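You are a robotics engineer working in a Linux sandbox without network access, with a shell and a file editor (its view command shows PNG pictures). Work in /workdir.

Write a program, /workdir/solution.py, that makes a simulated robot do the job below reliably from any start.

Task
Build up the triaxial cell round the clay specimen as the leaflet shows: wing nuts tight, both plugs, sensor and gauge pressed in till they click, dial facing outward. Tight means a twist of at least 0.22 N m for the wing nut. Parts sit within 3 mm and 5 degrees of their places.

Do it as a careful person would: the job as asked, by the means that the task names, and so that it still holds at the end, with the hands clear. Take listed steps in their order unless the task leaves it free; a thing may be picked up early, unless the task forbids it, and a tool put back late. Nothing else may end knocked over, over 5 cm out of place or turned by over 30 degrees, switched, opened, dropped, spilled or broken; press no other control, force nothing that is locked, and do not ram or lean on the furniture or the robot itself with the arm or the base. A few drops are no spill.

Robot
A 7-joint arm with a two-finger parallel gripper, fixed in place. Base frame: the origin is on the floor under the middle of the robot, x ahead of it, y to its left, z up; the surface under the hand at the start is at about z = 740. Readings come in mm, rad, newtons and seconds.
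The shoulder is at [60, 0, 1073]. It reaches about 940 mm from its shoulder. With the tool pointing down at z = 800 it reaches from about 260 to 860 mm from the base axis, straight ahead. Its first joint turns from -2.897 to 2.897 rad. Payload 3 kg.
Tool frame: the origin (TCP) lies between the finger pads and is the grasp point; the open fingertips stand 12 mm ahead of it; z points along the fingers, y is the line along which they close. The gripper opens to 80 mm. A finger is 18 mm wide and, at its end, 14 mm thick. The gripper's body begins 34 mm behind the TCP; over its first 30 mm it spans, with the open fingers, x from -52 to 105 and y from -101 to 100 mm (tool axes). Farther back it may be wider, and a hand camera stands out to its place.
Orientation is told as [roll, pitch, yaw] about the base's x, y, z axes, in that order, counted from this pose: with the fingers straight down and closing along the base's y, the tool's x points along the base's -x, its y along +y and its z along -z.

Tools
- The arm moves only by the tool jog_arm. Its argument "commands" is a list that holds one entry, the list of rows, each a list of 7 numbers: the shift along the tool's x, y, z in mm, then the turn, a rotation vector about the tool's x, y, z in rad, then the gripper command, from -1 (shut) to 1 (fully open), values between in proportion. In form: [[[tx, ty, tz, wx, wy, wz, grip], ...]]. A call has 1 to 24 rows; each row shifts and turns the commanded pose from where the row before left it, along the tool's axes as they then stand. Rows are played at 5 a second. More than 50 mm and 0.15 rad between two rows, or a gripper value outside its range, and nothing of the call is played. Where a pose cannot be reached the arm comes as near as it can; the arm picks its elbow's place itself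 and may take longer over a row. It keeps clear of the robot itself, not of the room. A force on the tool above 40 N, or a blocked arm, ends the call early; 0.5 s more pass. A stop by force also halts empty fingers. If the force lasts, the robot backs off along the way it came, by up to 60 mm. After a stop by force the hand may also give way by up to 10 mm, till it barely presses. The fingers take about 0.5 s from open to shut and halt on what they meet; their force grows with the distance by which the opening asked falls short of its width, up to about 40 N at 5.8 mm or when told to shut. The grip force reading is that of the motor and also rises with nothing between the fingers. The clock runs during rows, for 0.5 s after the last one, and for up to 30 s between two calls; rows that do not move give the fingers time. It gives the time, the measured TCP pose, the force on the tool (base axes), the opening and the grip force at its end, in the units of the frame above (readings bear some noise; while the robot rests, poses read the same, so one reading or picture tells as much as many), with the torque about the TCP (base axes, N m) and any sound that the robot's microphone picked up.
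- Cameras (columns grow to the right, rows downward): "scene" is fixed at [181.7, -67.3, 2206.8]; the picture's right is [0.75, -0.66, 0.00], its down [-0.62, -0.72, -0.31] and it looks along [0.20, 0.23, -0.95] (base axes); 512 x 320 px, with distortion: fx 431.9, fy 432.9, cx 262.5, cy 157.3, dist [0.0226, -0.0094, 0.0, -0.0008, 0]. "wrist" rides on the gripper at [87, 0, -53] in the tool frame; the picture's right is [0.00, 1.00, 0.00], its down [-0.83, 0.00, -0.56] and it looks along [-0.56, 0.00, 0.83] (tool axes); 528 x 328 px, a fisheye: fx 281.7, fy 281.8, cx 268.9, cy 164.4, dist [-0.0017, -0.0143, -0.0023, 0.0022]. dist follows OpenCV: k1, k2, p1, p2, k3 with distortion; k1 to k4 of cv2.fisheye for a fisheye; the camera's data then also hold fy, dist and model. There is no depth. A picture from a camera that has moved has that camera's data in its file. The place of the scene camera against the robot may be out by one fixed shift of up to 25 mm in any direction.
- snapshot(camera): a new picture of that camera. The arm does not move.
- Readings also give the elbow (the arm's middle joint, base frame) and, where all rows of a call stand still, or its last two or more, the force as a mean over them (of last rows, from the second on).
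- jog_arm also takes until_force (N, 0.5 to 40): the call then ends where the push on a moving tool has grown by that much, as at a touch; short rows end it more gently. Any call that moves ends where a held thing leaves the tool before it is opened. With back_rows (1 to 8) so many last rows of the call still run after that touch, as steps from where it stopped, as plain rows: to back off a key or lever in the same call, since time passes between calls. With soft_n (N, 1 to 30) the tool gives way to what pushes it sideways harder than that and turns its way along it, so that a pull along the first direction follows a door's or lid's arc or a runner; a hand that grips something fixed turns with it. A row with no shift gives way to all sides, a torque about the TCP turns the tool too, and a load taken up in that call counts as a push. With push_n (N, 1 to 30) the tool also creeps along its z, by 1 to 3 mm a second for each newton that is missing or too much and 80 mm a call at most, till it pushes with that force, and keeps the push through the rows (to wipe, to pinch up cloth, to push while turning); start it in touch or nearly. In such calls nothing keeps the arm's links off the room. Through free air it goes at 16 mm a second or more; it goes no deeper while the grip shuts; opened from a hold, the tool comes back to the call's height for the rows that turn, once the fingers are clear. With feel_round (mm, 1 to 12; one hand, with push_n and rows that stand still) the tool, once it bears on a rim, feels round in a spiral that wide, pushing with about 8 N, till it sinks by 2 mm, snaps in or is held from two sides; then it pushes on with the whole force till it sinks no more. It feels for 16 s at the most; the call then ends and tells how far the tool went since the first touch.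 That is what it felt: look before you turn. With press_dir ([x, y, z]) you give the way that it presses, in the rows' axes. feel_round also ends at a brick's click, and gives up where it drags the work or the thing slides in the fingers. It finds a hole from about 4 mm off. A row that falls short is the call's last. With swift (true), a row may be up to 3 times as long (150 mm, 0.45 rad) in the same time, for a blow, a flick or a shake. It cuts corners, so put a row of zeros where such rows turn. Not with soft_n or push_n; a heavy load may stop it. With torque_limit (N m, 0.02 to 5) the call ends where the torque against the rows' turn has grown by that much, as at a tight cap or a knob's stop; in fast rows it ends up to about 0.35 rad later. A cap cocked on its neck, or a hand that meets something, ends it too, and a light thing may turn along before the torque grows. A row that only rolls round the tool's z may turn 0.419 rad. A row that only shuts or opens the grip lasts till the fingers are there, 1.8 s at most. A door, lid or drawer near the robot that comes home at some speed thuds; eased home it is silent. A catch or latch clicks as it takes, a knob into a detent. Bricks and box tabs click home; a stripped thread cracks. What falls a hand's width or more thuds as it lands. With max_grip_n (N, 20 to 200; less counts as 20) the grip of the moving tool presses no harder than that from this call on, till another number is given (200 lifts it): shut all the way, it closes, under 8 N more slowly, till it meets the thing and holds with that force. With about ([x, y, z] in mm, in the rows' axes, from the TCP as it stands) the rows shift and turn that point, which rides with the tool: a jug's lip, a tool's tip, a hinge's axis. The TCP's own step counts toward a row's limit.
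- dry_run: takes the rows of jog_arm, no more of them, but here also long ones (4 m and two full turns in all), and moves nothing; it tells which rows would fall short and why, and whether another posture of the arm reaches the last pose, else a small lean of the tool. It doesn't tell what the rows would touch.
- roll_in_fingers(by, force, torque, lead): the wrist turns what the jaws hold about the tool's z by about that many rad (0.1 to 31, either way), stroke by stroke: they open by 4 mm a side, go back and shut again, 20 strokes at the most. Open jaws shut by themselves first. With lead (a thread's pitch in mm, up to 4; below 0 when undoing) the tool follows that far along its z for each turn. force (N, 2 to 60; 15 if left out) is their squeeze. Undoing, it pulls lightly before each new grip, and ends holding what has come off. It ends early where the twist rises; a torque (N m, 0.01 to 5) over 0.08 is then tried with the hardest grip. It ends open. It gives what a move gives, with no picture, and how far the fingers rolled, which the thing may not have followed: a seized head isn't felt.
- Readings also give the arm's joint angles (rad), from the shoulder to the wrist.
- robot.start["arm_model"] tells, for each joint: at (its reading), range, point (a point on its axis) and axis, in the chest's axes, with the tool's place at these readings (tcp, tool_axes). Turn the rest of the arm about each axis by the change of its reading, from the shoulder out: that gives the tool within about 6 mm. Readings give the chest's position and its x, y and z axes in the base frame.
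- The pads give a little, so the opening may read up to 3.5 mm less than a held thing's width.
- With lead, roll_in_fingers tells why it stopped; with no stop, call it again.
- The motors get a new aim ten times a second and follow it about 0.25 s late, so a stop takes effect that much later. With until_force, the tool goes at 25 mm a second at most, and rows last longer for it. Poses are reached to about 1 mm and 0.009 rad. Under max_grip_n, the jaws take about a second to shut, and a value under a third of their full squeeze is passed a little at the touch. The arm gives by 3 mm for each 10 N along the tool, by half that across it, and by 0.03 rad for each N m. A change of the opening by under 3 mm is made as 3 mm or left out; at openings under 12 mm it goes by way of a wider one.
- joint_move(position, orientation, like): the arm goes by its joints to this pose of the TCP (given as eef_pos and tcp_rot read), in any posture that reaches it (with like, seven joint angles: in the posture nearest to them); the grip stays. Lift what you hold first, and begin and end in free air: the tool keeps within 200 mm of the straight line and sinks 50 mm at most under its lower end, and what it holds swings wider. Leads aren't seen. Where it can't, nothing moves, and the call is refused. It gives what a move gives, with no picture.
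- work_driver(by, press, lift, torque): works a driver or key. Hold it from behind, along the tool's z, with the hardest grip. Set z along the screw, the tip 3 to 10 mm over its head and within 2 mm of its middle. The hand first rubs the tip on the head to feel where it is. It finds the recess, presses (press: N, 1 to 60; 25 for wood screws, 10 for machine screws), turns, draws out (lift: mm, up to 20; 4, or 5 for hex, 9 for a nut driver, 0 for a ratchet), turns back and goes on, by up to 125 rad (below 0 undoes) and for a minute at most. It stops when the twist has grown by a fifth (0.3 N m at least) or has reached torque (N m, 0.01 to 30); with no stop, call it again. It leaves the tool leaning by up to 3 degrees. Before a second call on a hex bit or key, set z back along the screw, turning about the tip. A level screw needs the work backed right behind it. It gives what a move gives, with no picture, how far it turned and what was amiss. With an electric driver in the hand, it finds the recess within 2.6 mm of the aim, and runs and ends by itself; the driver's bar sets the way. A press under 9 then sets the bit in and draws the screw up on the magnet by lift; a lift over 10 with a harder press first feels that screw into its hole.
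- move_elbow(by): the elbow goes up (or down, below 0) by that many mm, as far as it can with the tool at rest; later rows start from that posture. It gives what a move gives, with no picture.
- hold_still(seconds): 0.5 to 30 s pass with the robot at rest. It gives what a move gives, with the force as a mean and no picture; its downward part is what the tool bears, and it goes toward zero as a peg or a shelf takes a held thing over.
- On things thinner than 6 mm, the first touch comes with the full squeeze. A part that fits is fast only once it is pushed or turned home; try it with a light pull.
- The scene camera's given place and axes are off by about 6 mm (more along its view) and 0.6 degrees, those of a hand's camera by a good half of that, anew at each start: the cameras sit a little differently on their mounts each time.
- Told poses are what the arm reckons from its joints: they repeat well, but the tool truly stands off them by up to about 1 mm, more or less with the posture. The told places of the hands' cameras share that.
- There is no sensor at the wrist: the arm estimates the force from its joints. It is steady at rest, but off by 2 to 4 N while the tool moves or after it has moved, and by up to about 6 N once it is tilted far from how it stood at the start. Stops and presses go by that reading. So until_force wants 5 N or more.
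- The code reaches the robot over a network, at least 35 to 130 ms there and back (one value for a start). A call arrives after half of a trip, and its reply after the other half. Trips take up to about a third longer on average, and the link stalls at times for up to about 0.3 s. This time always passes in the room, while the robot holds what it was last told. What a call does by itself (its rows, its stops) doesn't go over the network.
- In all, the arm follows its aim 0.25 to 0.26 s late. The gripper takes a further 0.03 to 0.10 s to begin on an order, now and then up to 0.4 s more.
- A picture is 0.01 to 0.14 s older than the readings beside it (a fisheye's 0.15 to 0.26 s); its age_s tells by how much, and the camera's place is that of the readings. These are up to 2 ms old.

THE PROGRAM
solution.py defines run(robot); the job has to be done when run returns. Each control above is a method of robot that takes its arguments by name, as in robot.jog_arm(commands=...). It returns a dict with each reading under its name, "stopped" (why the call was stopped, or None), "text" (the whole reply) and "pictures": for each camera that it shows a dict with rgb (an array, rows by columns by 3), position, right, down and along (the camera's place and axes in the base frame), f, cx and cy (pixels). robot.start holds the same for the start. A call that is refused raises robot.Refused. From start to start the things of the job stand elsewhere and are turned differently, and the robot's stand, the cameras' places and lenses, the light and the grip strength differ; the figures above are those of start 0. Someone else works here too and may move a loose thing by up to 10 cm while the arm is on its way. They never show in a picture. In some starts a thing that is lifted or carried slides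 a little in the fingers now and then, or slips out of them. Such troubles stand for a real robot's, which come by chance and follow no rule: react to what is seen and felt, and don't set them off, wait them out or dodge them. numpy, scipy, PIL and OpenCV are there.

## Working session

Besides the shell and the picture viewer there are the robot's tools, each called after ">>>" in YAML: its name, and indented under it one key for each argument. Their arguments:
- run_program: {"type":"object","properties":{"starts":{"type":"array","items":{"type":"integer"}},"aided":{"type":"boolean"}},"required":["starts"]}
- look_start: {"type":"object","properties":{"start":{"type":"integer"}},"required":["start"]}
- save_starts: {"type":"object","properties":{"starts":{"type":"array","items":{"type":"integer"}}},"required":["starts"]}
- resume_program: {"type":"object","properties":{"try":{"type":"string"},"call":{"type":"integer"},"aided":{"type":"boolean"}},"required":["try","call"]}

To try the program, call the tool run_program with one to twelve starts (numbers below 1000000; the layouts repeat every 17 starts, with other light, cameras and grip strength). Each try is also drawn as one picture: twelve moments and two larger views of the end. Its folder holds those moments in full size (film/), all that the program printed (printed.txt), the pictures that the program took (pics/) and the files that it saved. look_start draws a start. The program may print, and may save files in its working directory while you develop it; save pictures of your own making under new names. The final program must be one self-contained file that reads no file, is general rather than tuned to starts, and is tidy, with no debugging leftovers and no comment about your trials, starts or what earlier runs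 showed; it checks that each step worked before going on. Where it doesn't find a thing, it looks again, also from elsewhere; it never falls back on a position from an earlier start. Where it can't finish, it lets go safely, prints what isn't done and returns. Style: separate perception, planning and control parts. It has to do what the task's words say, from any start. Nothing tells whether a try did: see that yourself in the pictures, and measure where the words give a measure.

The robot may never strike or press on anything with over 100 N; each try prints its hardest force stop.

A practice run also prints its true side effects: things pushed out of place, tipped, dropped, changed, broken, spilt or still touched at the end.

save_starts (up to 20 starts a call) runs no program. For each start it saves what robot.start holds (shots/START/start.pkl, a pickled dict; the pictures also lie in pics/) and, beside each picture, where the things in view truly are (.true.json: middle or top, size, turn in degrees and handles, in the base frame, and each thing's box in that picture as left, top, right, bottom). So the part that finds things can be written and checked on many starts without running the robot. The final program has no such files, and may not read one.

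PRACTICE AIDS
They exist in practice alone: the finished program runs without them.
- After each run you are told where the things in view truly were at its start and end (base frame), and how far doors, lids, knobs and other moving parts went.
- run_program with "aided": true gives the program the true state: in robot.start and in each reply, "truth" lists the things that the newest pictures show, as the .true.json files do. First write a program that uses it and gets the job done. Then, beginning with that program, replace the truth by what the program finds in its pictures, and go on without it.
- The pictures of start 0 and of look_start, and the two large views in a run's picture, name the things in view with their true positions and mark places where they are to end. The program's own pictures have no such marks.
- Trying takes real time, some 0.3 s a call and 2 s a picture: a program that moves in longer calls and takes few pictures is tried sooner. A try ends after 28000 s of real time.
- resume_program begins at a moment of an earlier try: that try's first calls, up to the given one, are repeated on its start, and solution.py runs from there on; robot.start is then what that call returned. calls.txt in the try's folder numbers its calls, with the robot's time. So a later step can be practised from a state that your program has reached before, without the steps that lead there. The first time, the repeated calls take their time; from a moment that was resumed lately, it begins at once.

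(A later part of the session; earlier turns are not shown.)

```bash
cd /workdir; cat src/s34* src/s36*
```

```text
# ============================================================================
# Perception, 3: finding things
# ============================================================================

def lying(axis_height, roll=0.0):
    return shift(z=axis_height) @ ON_ITS_BACK @ turn_z(roll)


class Rest:
    """A way in which a kind of thing rests, and its look from above at the height where it shows best."""

    def __init__(self, kind, pose, level, headings=1, turns=1, cell=2.4):
        self.kind, self.level, self.cell = kind, level, cell
        self.headings = np.arange(headings) * 2 * math.pi / headings
        self.turns = np.arange(turns) * 2 * math.pi / turns if turns >= headings else np.linspace(-1, 1, turns) * math.pi / headings
        eye = apply(inverse(pose), (0.1, 0.2, 5000))
        (points, tangents), (spots, paints) = SHAPES[kind].outline(eye), SHAPES[kind].coat(eye)
        points, tangents, spots = apply(pose, points), tangents @ pose[:3, :3].T, apply(pose, spots)
        near = (np.abs(points[:, 2] - level) < 5 * cell) & (np.abs(tangents[:, 2]) < 0.9)
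        anchor = (points[near].min(0) + points[near].max(0)) * (0.5, 0.5, 0)
        self.pose, self.points = frame(-anchor) @ pose, points[near] - anchor
        self.normals = unit(np.cross(tangents[near], UP))
        near = np.abs(spots[:, 2] - level) < 5 * cell
        self.spots = {paint: spots[near & (paints == paint)] - anchor for paint in sorted(set(paints[near]))}
        self.size = float(np.hypot(*self.points[:, :2].T).max())

    def kernel(self, points, weights):
        half = int(self.size / self.cell) + 2
        kernel = np.zeros((2 * half + 1, 2 * half + 1), np.float32)
        cells = np.clip(np.rint(points[:, :2] / self.cell).astype(int) + half, 0, 2 * half)
        np.add.at(kernel, (cells[:, 1], cells[:, 0]), weights)
        return kernel

    def merit(self, plan, yaw):
        """For each cell of the plan, how well the thing would fit there with this heading."""
        spin = turn_z(yaw)
        points, ways = apply(spin, self.points), doubled(apply(spin, self.normals)) / len(self.points)
        layers = [(plan.edges[k], self.kernel(points, ways[:, k])) for k in (0, 1)]
        layers += [(plan.busy, self.kernel(points, 0.3 / len(points)))] * (self.kind == "nut")
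        total = sum(len(spots) ** 0.25 for spots in self.spots.values())
        layers += [(plan.painted(paint), self.kernel(apply(spin, spots), 0.5 * len(spots) ** -0.75 / total))
                   for paint, spots in self.spots.items()]
        return sum(cv2.filter2D(layer, -1, kernel, borderType=cv2.BORDER_CONSTANT) for layer, kernel in layers)

    def candidates(self, plan, centre, reach, count):
        """The thing at its likeliest places on the plan."""
        allowed, things = plan.seen & (np.linalg.norm(plan.places - centre[:2], axis=-1) < reach), []
        allowed &= np.linalg.norm(plan.places, axis=-1) > 270
        places, merits = plan.places[allowed], np.array([self.merit(plan, yaw)[allowed] for yaw in self.headings])
        best = merits.max(0)
        least = max(0.03, 0.3 * best.max(initial=0))
        while len(things) < count and best.max(initial=0) > least:
            k = best.argmax()
            things.append(Thing(self.kind, shift(*places[k], TABLE_Z) @ turn_z(self.headings[merits[:, k].argmax()]) @ self.pose))
            best[np.linalg.norm(places - places[k], axis=1) < self.size + 4] = -1
        return things


LEVEL = np.eye(4)
WORK_AREA = (-100, -1000), (1150, 1000)
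RESTS = [Rest("base", LEVEL, 22, 60, 5, 4.5), Rest("leaflet", LEVEL, 6, 72, 7, 7.0), Rest("head", LEVEL, 22, 7, 48, 4.5),
         Rest("tray", LEVEL, 6, 48, 5, 4.5), Rest("rack", LEVEL, 22, 60, 5, 4.5),
         Rest("ring", shift(z=RAIL_TOP), 22), Rest("ring", LEVEL, 6), Rest("disc", shift(z=RAIL_TOP), 22), Rest("disc", LEVEL, 6),
         Rest("wall", LEVEL, WALL_HEIGHT), Rest("wall", LEVEL, 0), Rest("specimen", LEVEL, 75), Rest("cap", LEVEL, 22),
         Rest("gauge", lying(11), 22, 12, 30), Rest("gauge", lying(11, math.pi), 22, 12, 30), Rest("holder", LEVEL, 12),
         Rest("sensor", lying(11), 12, 7, 24), Rest("red plug", lying(9.5), 12, 3, 18), Rest("vent plug", lying(8), 12, 3, 18),
         Rest("nut", lying(9.5), 12, 16, 24), Rest("nut", shift(z=14.1) @ turn_x(2.09), 12, 16, 24),
         Rest("nut", LEVEL, 12, 7, 14), Rest("ram", LEVEL, 75)]


class Plan:
    """Pictures laid together as a view from above, which is true for whatever lies at one height."""

    def __init__(self, pictures, known, window, level, cell):
        self.corner, self.cell = np.array(window[0], float), cell
        columns, rows = 8 * np.ceil(np.subtract(window[1], window[0]) / (8 * cell)).astype(int)
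        coarse = np.mgrid[-4.5:rows + 8:8, -4.5:columns + 8:8][::-1].transpose(1, 2, 0) * cell + self.corner
        coarse = np.dstack([coarse, np.full(coarse.shape[:2], TABLE_Z + level)])
        sums = np.zeros((rows, columns, 7), np.float32)
        for picture in pictures:
            sight, pixels = picture.eye - coarse, picture.project(coarse)
            worth = np.maximum(sight[..., 2], 0) ** 4 / (sight ** 2).sum(-1) ** 3 * 300 ** 2
            left, top, wide, high = cv2.boundingRect((picture.shows(pixels) & (worth > 0.03)).astype(np.uint8))
            if not wide:
                continue
            left, top, right, bottom = max(left - 2, 0), max(top - 2, 0), left + wide + 2, top + high + 2
            spread = np.dstack([pixels, worth])[top:bottom, left:right].astype(np.float32)
            x, y, worth = cv2.split(cv2.resize(spread, None, fx=8, fy=8)[8:-8, 8:-8])
            worth *= cv2.remap(uncovered(picture, known, level), x, y, cv2.INTER_NEAREST)
            tones, standout = (cv2.remap(image, x, y, cv2.INTER_LINEAR, borderMode=cv2.BORDER_REPLICATE)
                               for image in (picture.tones, picture.standout))
            layers = cv2.merge([edge_field(tones, picture.floor * 1.2), tones, standout.astype(np.float32), np.ones_like(worth)])
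            sums[8 * top:8 * top + len(x), 8 * left:8 * left + x.shape[1]] += layers * worth[..., None]
        self.seen = sums[..., 6] > 0.03
        self.places = np.dstack(np.meshgrid(*(np.float32(low + cell * np.arange(count)) for low, count in zip(self.corner, (columns, rows)))))
        means = np.divide(sums, np.maximum(sums[..., 6:], 0.03), out=sums)
        self.edges = cv2.split(cv2.GaussianBlur(means[..., :2], (0, 0), 0.6))
        self.busy = cv2.magnitude(*self.edges)
        self.tints, self.paints = pictures[0].camera.tints(means[..., 2:5], means[..., 5]), {}

    def painted(self, paint):
        if paint not in self.paints:
            self.paints[paint] = (likeness(self.tints, paint) * self.seen).astype(np.float32)
        return self.paints[paint]


def uncovered(picture, things, level):
    """Which pixels show neither the hand nor one of these things, where it would hide what lies at this level."""
    covered = np.zeros_like(picture.free)
    for thing in things:
        for lump in thing.shape.lumps:
            points = apply(thing.pose, lump)
            seen = apply(inverse(picture.pose), points[points[:, 2] > TABLE_Z + level - 30])
            seen = seen[seen[:, 2] > 0.2 * np.linalg.norm(seen, axis=1)]
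            if len(seen) > 2:
                pixels = np.rint(picture.camera.pixels(seen)).astype(np.int32)
                cv2.fillConvexPoly(covered, cv2.convexHull(pixels), 1)
    return picture.free & (1 - cv2.dilate(covered, np.ones((5, 5), np.uint8)))


def overlap(a, b):
    """How deep two things would reach into each other."""
    if np.linalg.norm(a.middle - b.middle) > a.shape.size + b.shape.size:
        return 0.0
    if a.kind == b.kind and np.linalg.norm(a.middle - b.middle) < 0.7 * a.shape.size:
        return a.shape.size
    small, large = sorted((a, b), key=lambda thing: thing.shape.size)
    return -float(large.shape.distance(apply(inverse(large.pose) @ small.pose, small.shape.skin)).min())


def outside(things, places):
    """How far the places lie outside the part of the bench that the things take up."""
    if len(things) < 4:
        return np.zeros(places.shape[:-1])
    points = np.vstack([apply(thing.pose, thing.shape.skin) for thing in things])
    sides = ConvexHull(points[points[:, 2] < TABLE_Z + 25, :2]).equations
    return functools.reduce(np.maximum, (places[..., :2] @ side[:2] + side[2] for side in sides))


def window_round(centre, reach):
    return np.maximum(centre[:2] - reach, WORK_AREA[0]), np.minimum(centre[:2] + reach, WORK_AREA[1])


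def search_ball(pictures, known, centre, reach, floor=0.0):
    """The polished ball has no outline to speak of. It shows as a small, sharp glint with little round it."""
    found, cell = [], 0.7 if reach < 50 else 1.5
    plan = Plan(pictures, known, window_round(centre, reach + 25), floor + 9.7, cell)

    def mean(layer, radius, hole=0.0):
        kernel = disk(radius / cell).astype(np.float32)
        if hole:
            kernel -= np.pad(disk(hole / cell), (len(kernel) - len(disk(hole / cell))) // 2)
        return cv2.filter2D(layer.astype(np.float32), -1, kernel / kernel.sum())

    glint = plan.painted("steel") * np.clip(plan.tints[..., 1] / 0.1 + 1.5, 0, 1)
    core = mean(glint, 4.6)
    roundness = mean(plan.busy, 7) - np.hypot(*(mean(layer, 7) for layer in plan.edges))
    merit = np.sqrt(np.maximum(core * roundness, 0)) * np.exp(-2 * mean(plan.busy, 14, 10)) * mean(plan.seen, 11) ** 3
    merit *= np.linalg.norm(plan.places - centre[:2], axis=-1) < reach
    merit /= 1 + (np.maximum(outside(known, plan.places), 0) / 180) ** 2
    while len(found) < 3 and merit.max() > 0.05:
        near = np.linalg.norm(plan.places - plan.places[np.unravel_index(merit.argmax(), merit.shape)], axis=-1)
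        place = np.average(plan.places[near < 6], axis=0, weights=np.maximum(core[near < 6] - 0.7 * core[near < 6].max(), 0))
        found.append((float(merit.max()), Thing("ball", shift(*place, TABLE_Z + floor + 7))))
        merit[near < 20] = 0
    return found


def refined(rest, rough, pictures, known):
    """The poses near a rough one in which the thing fits the pictures best, with their merits."""
    views, span = best_views(rough, pictures), 4 + min(0.8 * rest.size, 18) * (len(rest.turns) > 1)
    if not views:
        return
    for thing in comb(rough, views[:3], known, rest.turns, span, 0.5 + 0.55 * rest.cell, 1 + len(rest.turns) // 12):
        if len(rest.turns) > 1:
            thing = comb(thing, views[:3], known, np.diff(rest.turns[:2]) * np.linspace(-0.7, 0.7, 5), 3, 1)[0]
        settle(thing, views, known, reaches=(rest.cell + 0.6, 2, 1.5))
        if all(overlap(thing, other) < 4 for other in known):
            yield Evidence(thing, views, known).merit, thing


def search(kinds, pictures, known, centre, reach, floor=0.0, rests=RESTS):
    """Everything within reach of the centre that may be of one of these kinds, with its merit, the likeliest first.

    The floor is the height over the bench of what the things rest on.
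    """
    if kinds == ["ball"]:
        return search_ball(pictures, known, centre, reach, floor)
    found, window = [], window_round(centre, reach + max(SHAPES[kind].size for kind in kinds))
    rests = [rest for rest in rests if rest.kind in kinds]
    for level, cell in {(rest.level, rest.cell) for rest in rests}:
        plan = Plan(pictures, known, window, floor + level, cell)
        for rest in (rest for rest in rests if (rest.level, rest.cell) == (level, cell)):
            for rough in rest.candidates(plan, centre, reach, 2 + 3 * kinds.count(rest.kind) + 4 * (len(rest.turns) < 9)):
                found += refined(rest, Thing(rest.kind, raised(rough.pose, floor)), pictures, known)
        del plan
    return sorted(found, key=lambda pair: -pair[0])
# ============================================================================
# Perception, 4: what is believed to be on the bench
# ============================================================================

# Things are looked for in rounds, plain ones first, so that they are not taken for the faint ones.
ROUNDS = [["base"], ["leaflet", "head", "rack", "ring", "tray"],
          ["disc", "disc", "specimen", "cap", "gauge", "sensor", "red plug", "vent plug", "holder"],
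          ["wall", "nut", "nut", "nut", "nut"], ["ram"], ["ball"]]
LEAST_MERIT = {"leaflet": 0.5, "wall": 0.04, "ram": 0.08, "nut": 0.08}
FURNISHINGS = ("base", "leaflet", "rack", "tray")


def turn_to_vent(head, pictures):
    """The head looks the same after a quarter turn, but for its vent. Turns it so that the vent lies on a dark spot."""
    def darkness(pose):
        points = np.r_[VENT_PLACE, HEAD_TOP] + np.vstack([1.2 * circle(8), 5.5 * circle(8)])
        depths = []
        for picture in pictures:
            pixels = picture.project(apply(pose, points))
            if picture.shows(pixels).all() and not head.shape.hides(points, apply(inverse(pose), picture.eye)).any():
                spot, round_it = sample(picture.tones, pixels)[:, 2].reshape(2, -1)
                depths.append(np.sort(round_it)[1] - spot.mean())
        return max(depths, default=0.1)
    head.pose = max((head.pose @ turn_z(k * math.pi / 2) for k in range(4)), key=darkness)


def add_details(thing, pictures, others):
    if thing.kind == "head":
        turn_to_vent(thing, pictures)
    if thing.kind in ("nut", "gauge") and not thing.upright:
        thing.pose = tilted(thing, pictures, others).pose


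class Bench:
    """The things found so far, and the ways in which new pictures correct them."""

    def __init__(self, camera):
        self.camera, self.things, self.footprint, self.traces = camera, [], [], []

    def all(self, kind):
        return [thing for thing in self.things if thing.kind == kind]

    def one(self, kind):
        return next(iter(self.all(kind)), None)

    def loose(self, kind):
        """Of the things of this kind that are not fitted yet, the one that showed best."""
        return max((thing for thing in self.all(kind) if not thing.fitted), key=lambda thing: thing.merit, default=None)

    def besides(self, thing):
        return [other for other in self.things if other is not thing]

    def missing(self):
        kinds = sum(ROUNDS, [])
        for thing in self.things:
            kinds.remove(thing.kind)
        return kinds

    def find(self, kinds, pictures, centre, reach):
        """Looks for things of these kinds round the centre, and takes in those that are found."""
        for round_ in ROUNDS:
            wanted = [kind for kind in kinds if kind in round_]
            if not wanted:
                continue
            known = [thing for thing in self.things if thing.kind != "tray" or not {"disc", "ring"} & set(wanted)]
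            for merit, thing in search(wanted, pictures, known, centre, reach):
                if (thing.kind in wanted and merit > LEAST_MERIT.get(thing.kind, 0.12)
                        and all(overlap(thing, other) < 4 for other in self.things)):
                    thing.merit = merit
                    add_details(thing, best_views(thing, pictures), self.things)
                    wanted.remove(thing.kind)
                    self.things.append(thing)
        self.traces = [(kind, place) for kind, place in self.traces if kind in self.missing() + [None]]

    def lose(self, thing, place=None):
        """Forgets a thing, but for the place round which it may be."""
        self.things.remove(thing)
        self.traces.append((thing.kind, np.r_[(thing.middle if place is None else place)[:2], TABLE_Z]))

    def surroundings(self, thing):
        """What a thing can hide behind, or cannot reach into. The tray carries things."""
        return [other for other in self.besides(thing) if other.kind != "tray" or thing.kind not in ("disc", "ring")]

    def move(self, thing, pose):
        """The cell moves as a whole with its base or its head, and whatever stands in the rack moves with the rack."""
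        change, cell = pose @ inverse(thing.pose), thing.kind == "base" or thing.kind == "head" and thing.fitted
        for other in self.besides(thing):
            if cell and (other.fitted or other.kind == "base") or other.racked and thing.kind == "rack":
                other.pose = change @ other.pose
        thing.pose = pose

    def confirm(self, thing, pictures):
        """Corrects the pose of a thing that should be about where it was. Tells whether the pictures bear it out."""
        others = self.surroundings(thing)
        if thing.kind == "ball":
            trials = search_ball(pictures, others, thing.middle, 20)
        else:
            turns = np.radians(range(0, 180, 12)) if thing.kind == "nut" and thing.upright else [0.0]
            trials = [Thing(thing.kind, thing.pose), *comb(thing, pictures, others, turns, 6 if thing.fitted else 12, 1.2, 2)]
            trials = [(favour * Evidence(settle(trial, pictures, others), pictures, others).merit, trial)
                      for trial, favour in zip(trials, (1.15, 1, 1))]
            if thing.kind not in FURNISHINGS and not thing.upright:
                trials += search([thing.kind], pictures, others, thing.middle, 20)
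        merit, best = max(trials, key=lambda pair: pair[0], default=(0.0, thing))
        self.noted = merit
        if merit < 0.7 * LEAST_MERIT.get(thing.kind, 0.12):
            return False
        if thing.kind in ("nut", "gauge") and not best.leaning and not best.upright:
            best = tilted(best, pictures, others)
        self.move(thing, best.pose)
        return True

    def relocate(self, thing, pictures):
        """Finds a thing that has been moved along with all that it carries. A closed cell shows best by its head."""
        mark = next((head for head in self.all("head") if head.fitted and thing.kind == "base"), thing)
        others = [other for other in self.besides(thing) if not other.fitted and not other.racked]
        for merit, found in search([mark.kind], pictures, others, mark.middle, 160, mark.pose[2, 3] - TABLE_Z)[:1]:
            poses = [found.pose @ turn_z(k * math.pi / 2) for k in range(1 if mark is thing else 4)]
            if merit > 0.08:
                self.move(mark, min(poses, key=lambda pose: gap(pose, mark.pose)[1]))

    def calibrate_by_fingers(self, pictures):
        align_fingers(self.camera, pictures)
        calibrate(self.camera, pictures, [], [])

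    def calibrate_by_base(self, finger_pictures, pictures):
        """Takes the bench's grey from round the base, and refines the camera's seat with the base's many edges."""
        base = self.one("base")
        spots = np.vstack([base.pose[:3, 3] + radius * circle(60) for radius in (160, 220)])
        greys = [sample(p.rgb, p.project(spots))[p.shows(p.project(spots))] for p in pictures]
        self.camera.grey = np.median(np.vstack(greys), axis=0).astype(np.float32)
        calibrate(self.camera, finger_pictures, [(base, best_views(base, pictures, 6))], self.things)

    def calibrate_by_all(self, finger_pictures, pictures):
        plain = [thing for thing in self.things if thing.kind in ("base", "head", "rack", "ring", "disc", "cap", "holder")]
        calibrate(self.camera, finger_pictures, [(t, best_views(t, pictures, 5)) for t in plain], self.things, (2.5, 2, 1.5))
```

```bash
cd /workdir; cat src/s40* src/s42* src/s50*
```

```text
# ============================================================================
# Planning, 1: the arm's kinematics and the room it needs
# ============================================================================

EASY_POSTURE = np.array([0.0, 0.15, 0.0, 2.05, 0.0, 0.95, 0.0])


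def stacked(places, axes):
    poses = np.tile(np.eye(4), (len(places), 1, 1))
    poses[:, :3, 3], poses[:, :3, :3] = places, axes
    return poses


def lifted(poses, heights):
    return stacked(poses[:, :3, 3] + np.outer(heights, UP), poses[:, :3, :3])


class Kinematics:
    """Forward and inverse kinematics, for many joint sets at once, from the model that the robot tells."""

    def __init__(self, start):
        model = start["arm_model"]
        self.low, self.high = np.array(model["range"]).T
        points = np.array(model["point"] + [model["tcp"]]) + start["chest position"]
        axes, tool = unit(model["axis"]), np.array(model["tool_axes"]).T
        for k, angle in enumerate(model["at"]):
            back = turn(-angle * axes[k])[:3, :3]
            points[k + 1:] = (points[k + 1:] - points[k]) @ back.T + points[k]
            axes[k + 1:], tool = axes[k + 1:] @ back.T, back @ tool
        self.shoulder, self.steps, self.axes = points[0], np.diff(points, axis=0), axes
        self.tool = Rotation.from_matrix(tool).as_matrix()
        self.spins = [np.cross(np.eye(3), axis) for axis in axes]

    def links(self, q):
        """For each joint its place and the axes of the link after it, and the place of the TCP."""
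        place, axes = np.tile(self.shoulder, (len(q), 1)), np.eye(3)
        places, frames = [], []
        for k, spin in enumerate(self.spins):
            sin, cos = np.sin(q[:, k])[:, None, None], np.cos(q[:, k])[:, None, None]
            axes = axes @ (np.eye(3) + sin * spin + (1 - cos) * (spin @ spin))
            places.append(place)
            frames.append(axes)
            place = place + axes @ self.steps[k]
        return places, frames, place

    def forward(self, q):
        _, frames, tcp = self.links(np.atleast_2d(q))
        return stacked(tcp, frames[-1] @ self.tool)

    def wrist_frames(self, q):
        """The frames of the forearm and of the wrist, both at the sixth joint."""
        places, frames, _ = self.links(q)
        return [stacked(places[5], frames[k]) for k in (4, 5)]

    def azimuth(self, place):
        return heading(np.asarray(place) - self.shoulder)

    def radius(self, place):
        return float(np.linalg.norm((np.asarray(place) - self.shoulder)[:2]))

    def around(self, azimuth, radius, z):
        return np.r_[self.shoulder[:2] + radius * np.array([math.cos(azimuth), math.sin(azimuth)]), z]

    def first_guesses(self, poses):
        wrist = poses[:, :3, 3] - 200 * poses[:, :3, 2] - self.shoulder
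        q = np.tile(EASY_POSTURE, (len(poses), 1))
        q[:, 0] = np.arctan2(wrist[:, 1], wrist[:, 0])
        yaw = np.arctan2(-poses[:, 1, 0] - poses[:, 0, 1], poses[:, 1, 1] - poses[:, 0, 0])
        middle = (self.low[6] + self.high[6]) / 2
        q[:, 6] = np.clip(middle + wrap(q[:, 0] - yaw - middle), self.low[6] + 0.1, self.high[6] - 0.1)
        return q

    def reach(self, poses):
        """Joint angles with the elbow up, and how much room is left: below 0 the pose is out of reach."""
        poses = np.asarray(poses)
        guesses = self.first_guesses(poses)
        q, room = guesses.copy(), np.full(len(poses), -1.0)
        near = np.linalg.norm(poses[:, :3, 3] - 207 * poses[:, :3, 2] - self.shoulder, axis=1) < 810
        for twist in (0.0, -1.4, 1.4):
            open_ = np.flatnonzero(near & (room < 0.15))
            if len(open_):
                found, left = self.solve(poses[open_], guesses[open_] + twist * np.array([0, 0, 0, 0, 1, 0, -0.8]))
                better = left > room[open_]
                q[open_[better]], room[open_[better]] = found[better], left[better]
        return q, room

    def solve(self, poses, seeds, rounds=30, elbow_pull=0.3):
        poses = np.asarray(poses)
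        q = np.array(np.broadcast_to(seeds, (len(poses), 7)), float)
        for step in range(rounds):
            places, frames, tcp = self.links(q)
            twist = Rotation.from_matrix(poses[:, :3, :3] @ np.swapaxes(frames[-1] @ self.tool, 1, 2)).as_rotvec()
            miss = np.c_[(poses[:, :3, 3] - tcp) / 400, twist]
            axes = np.stack([axes @ axis for axes, axis in zip(frames, self.axes)], 1)
            J = np.swapaxes(np.concatenate([np.cross(axes, tcp[:, None] - np.stack(places, 1)) / 400, axes], 2), 1, 2)
            wish = np.clip(self.low + 0.3 - q, 0, None) - np.clip(q - self.high + 0.3, 0, None)
            wish[:, 2] -= elbow_pull * q[:, 2]
            wish *= step < rounds - 6
            pull = np.linalg.solve(J @ np.swapaxes(J, 1, 2) + 1e-3 * np.eye(6), miss[..., None] - J @ wish[..., None])
            move = wish + (np.swapaxes(J, 1, 2) @ pull)[..., 0]
            q = np.clip(q + move / np.maximum(1, np.abs(move).max(1, keepdims=True) / 0.4), self.low, self.high)
        room = np.minimum(np.minimum(q - self.low, self.high - q).min(1) - 0.04, q[:, 3] - 0.6)
        return q, np.where(np.abs(miss).max(1) < 2e-3, room, -1.0)


class Space:
    """The bench as a map of heights, one cell a millimetre. Where the hand has room, it can also rise freely."""

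    MARGINS = (1, 2, 4, 7, 12, 20)
    EXTREMES = np.array([(110.0, 0, -70), (0, 104, -60), (0, -104, -60), (0, 0, 0), (-53, 0, -70), (0, 0, -200)])

    def __init__(self, kinematics, things, headroom):
        """On its way the hand stays over the headroom, in case something is not where it is thought to be."""
        self.kinematics, self.headroom = kinematics, headroom
        points = np.vstack([apply(thing.pose, thing.shape.skin) for thing in things] + [[(500, 0, TABLE_Z)]])
        self.corner = np.floor(points[:, :2].min(0)) - 30
        cells = np.rint(points[:, :2] - self.corner).astype(int)
        heights = np.zeros(cells.max(0) + 30, np.float32)
        np.maximum.at(heights, (cells[:, 0], cells[:, 1]), (points[:, 2] - TABLE_Z).astype(np.float32))
        heights = cv2.morphologyEx(heights, cv2.MORPH_CLOSE, np.ones((5, 5), np.uint8))
        self.maps, grown = {}, 0
        for margin in self.MARGINS:
            self.maps[margin] = heights = cv2.dilate(heights, disk(margin - grown))
            grown = margin

    def lack(self, poses, points, margin, least=0.0):
        """How far each pose must rise for its points to stand over everything within the margin of them."""
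        heights, lacks = self.maps[margin], []
        for chunk in np.array_split(np.asarray(poses, np.float32).reshape(-1, 4, 4), 1 + len(poses) // 100):
            x, y, z = np.swapaxes(chunk[:, :3, :3] @ points.T.astype(np.float32) + chunk[:, :3, 3:], 0, 1)
            rows = np.clip(x - np.float32(self.corner[0] - 0.5), 0, heights.shape[0] - 1).astype(np.intp)
            columns = np.clip(y - np.float32(self.corner[1] - 0.5), 0, heights.shape[1] - 1).astype(np.intp)
            lacks.append((np.maximum(heights[rows, columns], least) - z).max(1, initial=-np.inf) + TABLE_Z)
        return np.concatenate(lacks)

    def arm_lack(self, q):
        forearm, wrist = self.kinematics.wrist_frames(q)
        return np.maximum(self.lack(forearm, FOREARM_POINTS, 12), self.lack(wrist, WRIST_POINTS, 12))

    def crowds_robot(self, poses):
        offsets = (poses[:, :2, :3] @ self.EXTREMES.T + poses[:, :2, 3:]) - self.kinematics.shoulder[:2, None]
        return np.linalg.norm(offsets, axis=1).min(1) < 190

    def grade(self, poses, fingers):
        """From 0, where the hand would touch something, to 4, where it has ample room."""
        grades, left = np.zeros(len(poses), int), np.flatnonzero(~self.crowds_robot(poses))
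        for grade, (near, far) in enumerate(((1, 4), (2, 4), (4, 7), (7, 12)), 1):
            left = left[self.lack(poses[left], fingers, near) < 0.0]
            left = left[self.lack(poses[left], HAND_POINTS, far) < -1.5 * grade]
            grades[left] = grade
        return grades

    def cruise_lack(self, poses, carried):
        """How far the poses must rise for the hand to travel safely. The points of fingers and load are carried."""
        return np.maximum(0, self.lack(poses, np.vstack([HAND_POINTS, carried]), 20, self.headroom) + 15)
# ============================================================================
# Planning, 2: ways through the air, and places to look from
# ============================================================================

def upper_hull(values):
    """The least concave run of values that nowhere lies under these."""
    corners = [0]
    while corners[-1] < len(values) - 1:
        last = corners[-1]
        slopes = (values[last + 1:] - values[last]) / np.arange(1, len(values) - last)
        corners.append(last + 1 + int(slopes.argmax()))
    return np.interp(np.arange(len(values)), corners, values[corners])


def routes(space, joints, start, goal, carried):
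    """Ways from the start up, over everything on the bench and down to the goal: the most direct one first."""
    kinematics = space.kinematics
    ends = [q[0] for q, room in (kinematics.reach([goal]), kinematics.solve([goal], joints, 40)) if room[0] > -0.5]
    for end, pull in itertools.product(ends, (0.0, 0.4, 0.8)):
        count = 3 + int(max(np.abs(end - joints).max() / 0.07, gap(start, goal)[0] / 15) + 20 * pull)
        shares = np.linspace(0, 1, count)[:, None]
        q = joints + shares * (end - joints)
        q[:, 1:6] += pull * np.sin(math.pi * shares) * (EASY_POSTURE[1:6] - q[:, 1:6])
        poses = kinematics.forward(q)
        poses[0], poses[-1] = start, goal
        heights = upper_hull(poses[:, 2, 3] + np.maximum(space.cruise_lack(poses, carried), space.arm_lack(q) + 20))
        poses = lifted(poses, heights - poses[:, 2, 3])
        if kinematics.solve(poses, q)[1].min() > -0.2 and not space.crowds_robot(poses[2:-2]).any():
            yield [*poses, goal]


def ring_of_views(kinematics, azimuths, radius, lean):
    """High views that sweep over the bench, clear of anything that may stand on it."""
    return [tool_pose(kinematics.around(azimuth, radius, TABLE_Z + 290), azimuth, lean)
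            for azimuth in azimuths if abs(azimuth) < math.radians(101)]


def close_view(space, spot, side=0.0):
    """A low view down on the spot, or None. The camera is on the robot's side of it, or that much to one side."""
    kinematics = space.kinematics
    azimuth, radius = kinematics.azimuth(spot), kinematics.radius(spot)
    place = kinematics.around(azimuth, np.clip(radius, 330, 760), spot[2] + 110)
    lean = float(np.clip((radius - 730) / 350, 0, 0.5))
    swings = np.array([0, -0.5, 0.5, -1.0, 1.0])
    poses = np.array([tool_pose(place, azimuth, lean) @ turn_z(side + swing) for swing in swings])
    rises = space.cruise_lack(poses, finger_points(80))
    poses = lifted(poses, rises)
    fine = (kinematics.reach(poses)[1] > 0.05) & ~space.crowds_robot(poses)
    return poses[np.where(fine, rises + 25 * np.abs(swings), np.inf).argmin()] if fine.any() else None


def easiest(space, poses, opening):
    """Of these tool poses, the one that leaves fingers, hand and arm the most room just over it, and leans the least."""
    poses = np.array(poses)
    q, room = space.kinematics.reach(poses)
    grades = space.grade(lifted(poses, np.full(len(poses), 3.0)), finger_points(opening))
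    return poses[np.argmax(2 * np.sqrt(grades) + 10 * np.minimum(room, 0.4) - 5 * (space.arm_lack(q) > -5) - 8 * poses[:, 2, 2])]


def touching(point):
    """Poses in which the shut fingers touch a point from above: with their ends, or leaning, with an edge."""
    return [frame(point) @ turn_z(angle) @ turn_y(lean) @ FINGERS_DOWN @ shift(8.8 * np.sign(lean), 0, -TIP_AHEAD)
            for angle in np.radians(range(0, 360, 30)) for lean in (0, -0.3, 0.3, -0.6, 0.6)]


def tour(spots, start, apart=85.0):
    """A few places such that each spot is near one of them, in an order that makes a short way."""
    spots, stops = np.array(spots), []
    while len(spots):
        near = np.linalg.norm(spots[:, None, :2] - spots[:, :2], axis=2) < apart
        group = near[near.sum(1).argmax()]
        stops.append(spots[group].mean(0))
        spots = spots[~group]
    ordered = [start]
    while stops:
        ordered.append(stops.pop(int(np.argmin([np.linalg.norm(stop - ordered[-1]) for stop in stops]))))
    return ordered[1:]
# ============================================================================
# Planning, 3: ways to hold each part
# ============================================================================

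CLOSING_ALONG_X = turn_z(math.pi / 2) @ FINGERS_DOWN
TIP_ROOM, HUB_TIPS, HUB_TOP = 1.0, 4.0, 12.0

# For each part: the opening on it, the height of the fingertips over its foot, and the height of its axis when it lies.
GRIPS = {"ring": (64.3, 1.2, None), "disc": (38.0, 1.0, None), "specimen": (38.0, 52.0, 19.0), "cap": (38.0, 2.8, 19.0),
         "ball": (14.0, -5.6, None), "wall": (66.3, 129.8, None), "head": (32.0, 20.8, None), "nut": (45.6, 3.0, 9.5),
         "ram": (22.0, 56.0, 11.0), "vent plug": (16.0, 9.5, 8.0), "red plug": (19.0, 14.0, 9.5),
         "sensor": (22.0, 34.0, 11.0), "gauge": (50.0, 39.5, 11.0)}
HELD_FROM_INSIDE = {"ring": 70.0, "wall": 80.0}
GENTLE = {"specimen": 20.0, "ball": 20.0}


class Hold:
    """The tool's pose in a part's frame, and the opening that the fingers have on the part.

    Only an exact hold fixes the part well enough to put it into something.
    """

    def __init__(self, kind, pose, width, exact, cost):
        self.kind, self.pose, self.width, self.exact, self.cost = kind, pose, width, exact, cost

    def slack(self, spare):
        """The opening that leaves so much room to the part."""
        return self.width - 1.4 * spare if self.kind in HELD_FROM_INSIDE else min(80.0, self.width + spare)

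    def takes(self, width):
        """Whether this reading of the opening fits the hold. The pads give a little."""
        return -4 < width - self.width < 2 if self.exact else 4 < width < self.width + 4

    def clears(self, shape):
        fingers = shape.distance(apply(self.pose, finger_points(self.slack(6))))
        return fingers.min() > 1 and shape.distance(apply(self.pose, HAND_POINTS)).min() > 3


def tip_drop(lean):
    """How far the lowest corner of a fingertip lies under the TCP."""
    return TIP_AHEAD * abs(math.cos(lean)) + 8.8 * abs(math.sin(lean))


def pinches(kind, centre, lean, width, exact=True, cost=0.0):
    """A pinch along the x of the centre's frame, leaning from its z toward its -y, with the camera on either side."""
    return [Hold(kind, centre @ turn_x(lean) @ CLOSING_ALONG_X @ turn_z(flip), width, exact, cost) for flip in (0, math.pi)]


def standing_holds(kind):
    width, tips, _ = GRIPS[kind]
    holds = []
    for lean in np.radians((0, 8, 16, 24, 32, 40, 50)[:4 if kind in HELD_FROM_INSIDE else 7]):
        cost = 6 * lean ** 2
        if kind == "nut":
            holds += pinches(kind, shift(z=HUB_TIPS + tip_drop(lean)) @ turn_z(math.pi / 2), lean, 19.0, lean == 0, cost)
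        else:
            holds += pinches(kind, shift(z=tips + tip_drop(lean)), lean, width, cost=cost)
    return holds


def over_the_bench(kind, tilt):
    """How far the TCP stays over the axis of a lying part, for the fingertips to clear the bench."""
    return max(0.0, tip_drop(tilt) + TIP_ROOM - GRIPS[kind][2])


def lying_holds(kind, rises=(0.0,)):
    """Holds across a part that lies with its -y upward."""
    width, tips, _ = GRIPS[kind]
    holds = []
    for tilt, rise in itertools.product(np.radians((-50, -40, -30, -15, 0, 15, 30, 40, 50)), rises):
        lean, cost = math.pi / 2 + tilt, 1.0 + 2.5 * rise + abs(tilt)
        above = shift(y=-over_the_bench(kind, tilt) - rise)
        if kind == "gauge":
            for about in np.radians(range(-90, 90, 30)):
                holds += pinches(kind, above @ shift(z=53.6) @ turn_y(about), lean, width, cost=cost + 3 * abs(about))
        elif kind == "nut":
            holds += pinches(kind, above @ shift(z=18), lean, width, False, cost)
        else:
            holds += pinches(kind, above @ shift(z=tips + tip_drop(lean)), lean, width, cost=cost)
    return holds


@functools.cache
def makeshift_holds(kind):
    """Rough holds from all sides of a lying part, for want of room: wherever the pads would bear against each other."""
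    shape, holds = SHAPES[kind], []
    skin = cloud(shape.hull, 1.0)
    for about, tilt in itertools.product(np.radians(range(0, 180, 15)), np.radians(range(-45, 46, 15))):
        for side in np.arange(-5, 6) * max(4.0, shape.size / 6):
            centre = shift(0, -over_the_bench(kind, tilt), shape.middle[2]) @ turn_y(about) @ shift(z=side)
            points = apply(inverse(centre @ turn_x(math.pi / 2 + tilt) @ CLOSING_ALONG_X), skin)
            narrow, met, wide = (points[(np.abs(points[:, 0]) < 9 + more) & (points[:, 2] < TIP_AHEAD + more)] for more in (-2, 0, 2))
            if len(narrow) < 50:
                continue
            low, high = met[:, 1].min(), met[:, 1].max()
            left, right = met[met[:, 1] < low + 0.3, ::2], met[met[:, 1] > high - 0.3, ::2]
            skew = np.linalg.norm(left[:, None] - right, axis=2).min() / (high - low)
            steep = np.ptp(wide[:, 1]) - np.ptp(narrow[:, 1])
            if skew < 0.4 and steep < 3.2 and 6 < high - low < 72:
                cost = 4 + 15 * skew + 2 * steep + abs(tilt) + 0.1 * abs(side)
                holds += pinches(kind, centre @ shift(-(low + high) / 2), math.pi / 2 + tilt, round(high - low), False, cost)
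    return holds


def spun(holds, change, exact=True):
    return [Hold(hold.kind, change @ hold.pose, hold.width, hold.exact and exact, hold.cost) for hold in holds]


def levelled(part):
    """The pose that a lying part would have if it did not lean on anything, turned about where it is pinched."""
    up = part.pose[:3, 1] * np.sign(part.pose[2, 1])
    pivot = frame(apply(part.pose, (0, 0, 53.6 if part.kind == "gauge" else 17.5)))
    pose = pivot @ turn(unit(np.cross(up, UP)) * angle_between(up, UP)) @ inverse(pivot) @ part.pose
    return raised(pose, TABLE_Z + GRIPS[part.kind][2] - pose[2, 3])


def holds_for(part):
    """The usual holds for the part and the makeshift ones, as far as only the fingers' pads meet it."""
    kind, usual, makeshift = part.kind, standing_holds(part.kind), []
    if GRIPS[kind][2]:
        usual += lying_holds(kind, (0.0, 2.5, 5.0) if part.leaning and kind == "gauge" else (0.0,))
        makeshift += [] if part.upright else makeshift_holds(kind)
    if kind in ("nut", "gauge"):
        usual, makeshift = usual + spun(usual, turn_z(math.pi)), makeshift + spun(makeshift, turn_z(math.pi))
        if part.leaning:
            level = inverse(part.pose) @ levelled(part)
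            usual += spun(lying_holds(kind), level, False) + spun(lying_holds(kind), level @ turn_z(math.pi), False)
            makeshift = spun(makeshift, level)
    if kind == "head":
        usual = [hold for angle in np.radians(range(0, 360, 15)) for hold in spun(usual, turn_z(angle))]
    return [hold for hold in usual if hold.clears(part.shape)], makeshift
```

```bash
cd /workdir; cat src/s52* src/s60*
```

```text
# ============================================================================
# Planning, 4: the leaflet's steps, and the transfers that bring a part to its seat
# ============================================================================

class Seat:
    """A part's place on its host, the way it goes in, and how far over that place it is let go."""

    def __init__(self, name, kind, host, place, way, release=0.0):
        self.name, self.kind, self.host, self.place, self.way, self.release = name, kind, host, place, way, release
        self.part = None

    def pose(self, bench):
        return bench.one(self.host).pose @ shift(*self.place)


def leaflet_seats():
    specimen, upper_disc, cap = PEDESTAL_TOP + DISC_THICK + np.cumsum([0, 76, DISC_THICK])
    wall = PLATE_TOP + RING_THICK
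    head = wall + WALL_HEIGHT - HEAD_UNDER
    return [Seat("sealing ring", "ring", "base", (0, 0, PLATE_TOP), "set", 12.0),
            Seat("lower disc", "disc", "base", (0, 0, PEDESTAL_TOP), "set"),
            Seat("specimen", "specimen", "base", (0, 0, specimen), "set"),
            Seat("upper disc", "disc", "base", (0, 0, upper_disc), "set"),
            Seat("loading cap", "cap", "base", (0, 0, cap), "set"),
            Seat("ball", "ball", "base", (0, 0, cap + 23), "drop", 3.5),
            Seat("cell wall", "wall", "base", (0, 0, wall), "slide"),
            Seat("cell head", "head", "base", (0, 0, head), "slide"),
            *[Seat(f"wing nut {k + 1}", "nut", "head", (*place, HEAD_TOP), "screw", 7.0) for k, place in enumerate(ROD_PLACES)],
            Seat("vent plug", "vent plug", "head", (*VENT_PLACE, HEAD_TOP - 8), "press"),
            Seat("loading ram", "ram", "head", (0, 0, cap + 30 - head), "slide"),
            *[Seat(kind, kind, "base", (*place, PORT_TOP - 11), "press") for kind, place in PORT_PLACES.items()]]


ANY_SPIN = [turn_z(angle) for angle in np.radians(range(0, 360, 15))]
HALF_TURNS = ANY_SPIN[::12]
TOPPLING = [shift(z=9.5 * abs(math.sin(tilt))) @ turn_x(tilt) @ spin for tilt in (0.0, -0.22, 0.22) for spin in HALF_TURNS]
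RACKED = {"vent plug": (3.5, 8.0), "red plug": (4.5, 11.0), "sensor": (4.5, 11.0), "gauge": (4.5, 11.0), "ram": (6.4, 20.0)}
SPARES = ((11.0, 0.0), (6.0, 4.0))
CRAMPED = np.array([np.inf, 12.0, 5.0, 1.5, 0.0])


class Stand:
    """A pose in which a part can be left, the spins about its z that make no difference, and the way it gets there."""

    def __init__(self, pose, spins, way="set", host=None, cost=0.0):
        self.pose, self.spins, self.way, self.host, self.cost = pose, spins, way, host, cost


def own_spins(kind, pose):
    if kind in ("head", "gauge"):
        return [LEVEL]
    return HALF_TURNS if kind == "nut" or abs(pose[2, 2]) < 0.5 else ANY_SPIN


def respun(part, like):
    """Of the poses in which the part would look the same, the one that is nearest to the given one."""
    spins = own_spins(part.kind, part.pose)
    if spins is ANY_SPIN:
        spins = [turn_z(heading(part.pose[:3, :3].T @ like[:3, 0]))]
    return min((part.pose @ spin for spin in spins), key=lambda pose: gap(pose, like)[1])


class Transfer:
    """One pick and place. For each end: the part's pose, spun to suit the hold, and the opening of the free fingers."""

    def __init__(self, hold, start, stand, end, cost):
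        self.hold, self.stand, self.cost = hold, stand, cost
        (self.start, self.start_opening), (self.end, self.end_opening) = start, end


class Planner:
    """Finds the cheapest chain of transfers for a part, by way of free places on the bench and holes in the rack."""

    def __init__(self, space, bench, part):
        self.space, self.bench, self.part = space, bench, part
        self.start = Stand(part.pose, own_spins(part.kind, part.pose))
        usual, self.holds = holds_for(part)
        if self.holds:
            self.rate([self.start])
            fair = [self.holds[k] for k in np.argsort(self.start.arrivals)[:60] if np.isfinite(self.start.arrivals[k])]
            usual += [hold for hold in fair if hold.clears(part.shape)][:24]
        self.holds = usual

    def free_spots(self, count=4):
        """Open places on the bench that are in easy reach and not far from the part."""
        kinematics, others = self.space.kinematics, self.bench.besides(self.part)
        spots = np.mgrid[0:900:15, -900:900:15, TABLE_Z:TABLE_Z + 1].reshape(3, -1).T
        radii = np.linalg.norm(spots[:, :2] - kinematics.shoulder[:2], axis=1)
        keep = (radii > 330) & (radii < 760) & (outside(self.bench.footprint, spots) < -0.7 * self.part.shape.size)
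        spots, radii, room = spots[keep], radii[keep], np.inf
        points = np.vstack([apply(other.pose, other.shape.skin[::3]) for other in others])
        for height in (-5, 45, 70, 110, 150):
            apart = KDTree(points[points[:, 2] > TABLE_Z + height, :2]).query(spots[:, :2])[0]
            room = np.minimum(room, apart - max(height - 10, 0) / 2 - self.part.shape.size)
        for _, place in self.bench.traces:
            room = np.minimum(room, np.linalg.norm(spots - place, axis=1) - self.part.shape.size - 40)
        costs = 0.1 * np.maximum(70 - room, 0) + np.abs(radii - 540) / 120
        costs += np.linalg.norm(spots - self.part.middle, axis=1) / 300 + np.where(room < 8, np.inf, 0)
        chosen = []
        while len(chosen) < count and np.isfinite(costs.min(initial=np.inf)):
            chosen.append((spots[costs.argmin()], 0.3 * costs.min()))
            costs[np.linalg.norm(spots - chosen[-1][0], axis=1) < 70] = np.inf
        return chosen

    def bench_stands(self):
        kind, stands = self.part.kind, []
        rests = [shift(z=-SHAPES[kind].skin[:, 2].min())] * (kind not in RACKED)
        if kind in RACKED and kind != "ram" or kind == "nut":
            rests += [lying(GRIPS[kind][2], roll) for roll in (0, math.pi)[:1 + (kind == "gauge")]]
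        if self.part.leaning:
            rests.append(raised(self.part.pose, -apply(self.part.pose, self.part.shape.skin)[:, 2].min()))
        for (spot, cost), rest in itertools.product(self.free_spots(), rests):
            middle = apply(rest, SHAPES[kind].middle) * (1, 1, 0)
            spins = TOPPLING if kind == "nut" and rest[2, 2] > 0.9 else own_spins(kind, rest)
            stands += [Stand(frame(spot) @ yaw @ frame(-middle) @ rest, spins, cost=cost)
                       for yaw in ([LEVEL] if spins is ANY_SPIN else ANY_SPIN[::2])]
        return stands

    def rack_stands(self):
        kind, rack = self.part.kind, self.bench.one("rack")
        if kind not in RACKED or rack is None:
            return []
        stands = [Stand(rack.pose @ shift(x, 0, RACK_TOP - RACKED[kind][1]) @ yaw, own_spins(kind, LEVEL), "slide", rack, 4.0)
                  for x, radius in RACK_HOLES if radius == RACKED[kind][0] for yaw in (ANY_SPIN if kind == "gauge" else [LEVEL])]
        others = [other for other in self.bench.besides(self.part) if other is not rack]
        return [stand for stand in stands if all(overlap(Thing(kind, stand.pose), other) < 0.01 for other in others)]

    def ease(self, tools, holds):
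        """For each tool pose, how hard it is for hand and arm to work there, and the opening that suits it."""
        space, costs, openings = self.space, np.full(len(tools), np.inf), np.zeros(len(tools))
        widths = np.array([hold.width for hold in holds])
        fine = (tools[:, 2, 2] < 0.1) & (np.linalg.norm(tools[:, :3, 3] - 207 * tools[:, :3, 2] - space.kinematics.shoulder, axis=1) < 810)
        for width, (spare, extra) in itertools.product(set(widths), SPARES):
            chosen = np.flatnonzero(fine & (widths == width) & (costs > extra))
            if len(chosen):
                opening = holds[chosen[0]].slack(spare)
                cost = extra + CRAMPED[space.grade(tools[chosen], np.vstack([finger_points(opening), finger_points(width)]))]
                openings[chosen[cost < costs[chosen]]] = opening
                costs[chosen] = np.minimum(costs[chosen], cost)
        chosen = np.flatnonzero(np.isfinite(costs))
        if len(chosen):
            q, room = space.kinematics.reach(tools[chosen])
            rises = space.cruise_lack(tools[chosen], finger_points(80)) + self.part.shape.size
            room = np.minimum(room, space.kinematics.solve(lifted(tools[chosen], rises), q, 15)[1])
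            azimuths = np.abs(q[:, 0])
            costs[chosen] += 25 * np.maximum(0.35 - room, 0) + 10 * np.maximum(azimuths - 1.6, 0) + 0.4 * np.abs(q[:, 4])
            costs[chosen[(room < 0.02) | (space.arm_lack(q) > -5)]] = np.inf
        return costs, openings

    def rate(self, stands):
        """For each stand and hold: the cost of working there, and the spin and the opening that go with it."""
        spins = [stand.pose @ np.array(stand.spins) for stand in stands]
        poses = np.array([hold.pose for hold in self.holds])
        tools = (np.concatenate(spins)[:, None] @ poses).reshape(-1, 4, 4)
        costs, openings = (values.reshape(-1, len(poses)) for values in self.ease(tools, self.holds * (len(tools) // len(poses))))
        first, columns = 0, np.arange(len(poses))
        for stand, choices in zip(stands, spins):
            best = first + costs[first:first + len(choices)].argmin(0)
            stand.costs, stand.ends = costs[best, columns], list(zip(choices[best - first], openings[best, columns]))
            stand.arrivals = stand.costs + [hold.cost for hold in self.holds] + stand.cost + 12
            stand.arrivals[[stand.host is not None and not hold.exact for hold in self.holds]] = np.inf
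            first += len(choices)

    def access(self):
        """How hard it is to take the part where it is."""
        self.rate([self.start])
        return float(self.start.arrivals.min()) - 12

    def upright_hold(self):
        """The easiest exact hold on the part where it is, with the part's pose that goes with it."""
        self.rate([self.start])
        k = np.argmin(np.where([hold.exact and hold.cost == 0 for hold in self.holds], self.start.costs, np.inf))
        return self.holds[k], self.start.ends[k][0]

    def first_transfer(self, goal=None):
        """The first transfer on the way to the goal, or to any other place if there is no goal. None if there is none."""
        start = self.start
        self.rate([start] + [goal] * bool(goal))
        for tool in self.part.shunned:
            start.costs = start.costs + [15 * (gap(pose @ hold.pose, tool)[1] < 0.4) for hold, (pose, _) in zip(self.holds, start.ends)]
        stands, further = [goal] * bool(goal), [0.0] * bool(goal)
        if not goal or (start.costs + goal.arrivals).min() > 26:
            stops = self.bench_stands() + self.rack_stands()
            if stops:
                self.rate(stops)
                stands, further = stands + stops, further + list(self.remaining(stops, goal))
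        if not stands:
            return None
        totals = start.costs + np.array([stand.arrivals + cost for stand, cost in zip(stands, further)])
        k, h = np.unravel_index(totals.argmin(), totals.shape)
        return Transfer(self.holds[h], start.ends[h], stands[k], stands[k].ends[h], totals[k, h]) if np.isfinite(totals[k, h]) else None

    @staticmethod
    def remaining(stops, goal):
        """For each stop, the cost of the rest of the way: by one more transfer or up to three."""
        if not goal:
            return np.zeros(len(stops))
        costs, arrivals = np.array([stop.costs for stop in stops]), np.array([stop.arrivals for stop in stops])
        rest = (costs + goal.arrivals).min(1)
        for _ in range(2):
            rest = np.minimum(rest, (costs + (arrivals + rest[:, None]).min(0)).min(1))
        return rest


def foreseen(bench, seats, part):
    """The things round a part as they will stand when the seats that come before its own are filled."""
    things = bench.besides(part)
    for seat in itertools.takewhile(lambda seat: seat.kind != part.kind, (seat for seat in seats if not seat.part)):
        things = [thing for thing in things if thing.fitted or thing.kind != seat.kind]
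        host = next(thing for thing in things if thing.kind == seat.host)
        things.append(Thing(seat.kind, host.pose @ shift(*seat.place)))
        things[-1].fitted = True
    return things


def blockers(kinematics, bench, part):
    """The loose parts near a part: first those without which it is easiest to take."""
    def access_without(other):
        return Planner(Space(kinematics, [t for t in bench.besides(part) if t is not other], 80.0), bench, part).access()
    near = [other for other in bench.besides(part) if other.kind in GRIPS and not other.fitted
            and np.linalg.norm(other.middle - part.middle) < 60 + other.shape.size + other.middle[2] - TABLE_Z]
    return sorted(near, key=lambda other: (access_without(other), np.linalg.norm(other.middle - part.middle)))


def goal_of(seat, bench):
    spins = [LEVEL] if seat.kind in ("head", "gauge") else ANY_SPIN
    return Stand(raised(seat.pose(bench), seat.release), spins, seat.way, bench.one(seat.host))
# ============================================================================
# Control, 1: moving the hand and working the fingers
# ============================================================================

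class Trouble(Exception):
    """A step did not go as meant."""


class Unreachable(Trouble):
    """The arm cannot get to a pose."""


class Missing(Trouble):
    """A thing is not where it was thought to be."""


class Slipped(Trouble):
    """What the fingers held has left them."""


class Arm:
    """Turns wishes about the tool's pose into calls on the robot, and keeps the last reading."""

    def __init__(self, robot):
        self.robot, self.reading = robot, robot.start
        self.aim, self.opening, self.heard = self.pose, 80.0, ""

    @property
    def pose(self):
        return pose_of(self.reading)

    @property
    def joints(self):
        return np.array(self.reading["joint angles"])

    @property
    def width(self):
        return self.reading["width"]

    @property
    def clicked(self):
        """Whether a push fit has been heard to go home, and not to come out again."""
        return max(self.heard.rfind("snap"), self.heard.rfind("click")) > self.heard.rfind("pop")

    def call(self, name, **arguments):
        self.reading = getattr(self.robot, name)(**arguments)
        self.heard += self.reading["text"]
        return self.reading

    def rows(self, steps):
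        return [[*map(float, step[:3, 3]), *map(float, turn_vector(step)), self.opening / 40 - 1] for step in steps]

    def can_follow(self, poses):
        """Asks the robot whether it would reach all these poses, one after the other."""
        poses = [self.aim, poses[0], *poses[1:-2:1 + len(poses) // 20], *poses[-2:]]
        try:
            reply = self.robot.dry_run(commands=[self.rows(inverse(a) @ b for a, b in zip(poses, poses[1:]))])
        except self.robot.Refused:
            return False
        return "would fall short" not in reply

    def take_posture(self, pose, joints):
        try:
            self.call("joint_move", position=pose[:3, 3].tolist(), orientation=orientation_of(pose).tolist(),
                      like=joints.tolist())
        except self.robot.Refused as refusal:
            raise Unreachable("the arm has no posture for that pose") from refusal
        self.aim = self.pose

    def jog(self, steps, **options):
        """Plays relative steps, each a frame in the tool's axes. Tells whether something stopped them."""
        rows, stopped = self.rows(steps), False
        for first in range(0, len(rows), 24):
            reading = self.call("jog_arm", commands=[rows[first:first + 24]], **options)
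            stopped = bool(reading["stopped"]) or "out of reach" in reading["text"]
            if stopped:
                break
        self._track(functools.reduce(np.matmul, steps, self.aim), stopped)
        if "left the tool" in self.reading["text"]:
            raise Slipped("the part slipped out of the fingers")
        return stopped

    def _track(self, end, stopped):
        """Reckons where the commanded pose lies now. The readings scatter about it, so they only draw it along."""
        measured = self.pose
        if stopped:
            way = unit(end[:3, 3] - self.aim[:3, 3])
            end = frame(self.aim[:3, 3] + way * (way @ (measured[:3, 3] - self.aim[:3, 3])), end[:3, :3])
        distance, angle = gap(end, measured)
        self.aim = frame(between(end, measured, 1.0 if distance > 1.5 else 0.2)[:3, 3],
                         between(end, measured, 1.0 if angle > 0.012 else 0.1)[:3, :3])

    def follow(self, goals, pace=45.0, **options):
        """Goes through the poses in straight lines, gently at both ends. Tells whether something stopped it."""
        corners = [self.aim] + list(goals)
        lengths = [max(distance, 330 * angle, 1e-3) for distance, angle in map(gap, corners, corners[1:])]
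        marks = np.cumsum([0] + lengths)
        done, stride, poses = 0.0, min(pace, 8.0), corners[:1]
        while done < marks[-1] - 1e-6:
            left = marks[-1] - done
            stride = min(pace, 1.6 * stride, max(6.0, 0.6 * left))
            done = min(marks[-1], done + stride)
            k = min(len(lengths), int(np.searchsorted(marks, done - 1e-9))) - 1
            poses.append(between(corners[k], corners[k + 1], (done - marks[k]) / lengths[k]))
        return self.jog([inverse(a) @ b for a, b in zip(poses, poses[1:])], **options)

    def move(self, *goals, pace=45.0):
        """A move through free air, which must arrive."""
        stopped = self.follow(goals, pace)
        distance, angle = gap(self.pose, goals[-1])
        if stopped or distance > 8 or angle > 0.05:
            raise Trouble("the arm did not arrive")

    def feel(self, goal, force=5.0, pace=3.0):
        """Goes toward the goal till the tool meets something. Tells whether it did."""
        return self.follow([goal], pace, until_force=force)

    def roll(self, angle, opening, pace=0.41, **options):
        """Sets the fingers and then rolls the tool about its z. Gives how far it got."""
        count, start, self.opening = math.ceil(abs(angle) / pace), self.pose, opening
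        if not self.jog([LEVEL] + [turn_z(angle / count)] * count, **options):
            return angle
        return angle / 2 + wrap(heading((inverse(start) @ self.pose)[:3, 0]) - angle / 2)

    def rest(self, seconds=0.5):
        return self.call("hold_still", seconds=seconds)

    def set_fingers(self, opening, force=200.0):
        self.opening = float(np.clip(opening, 0, 80))
        self.jog([np.eye(4)] * 3, max_grip_n=force)
        return self.width
```

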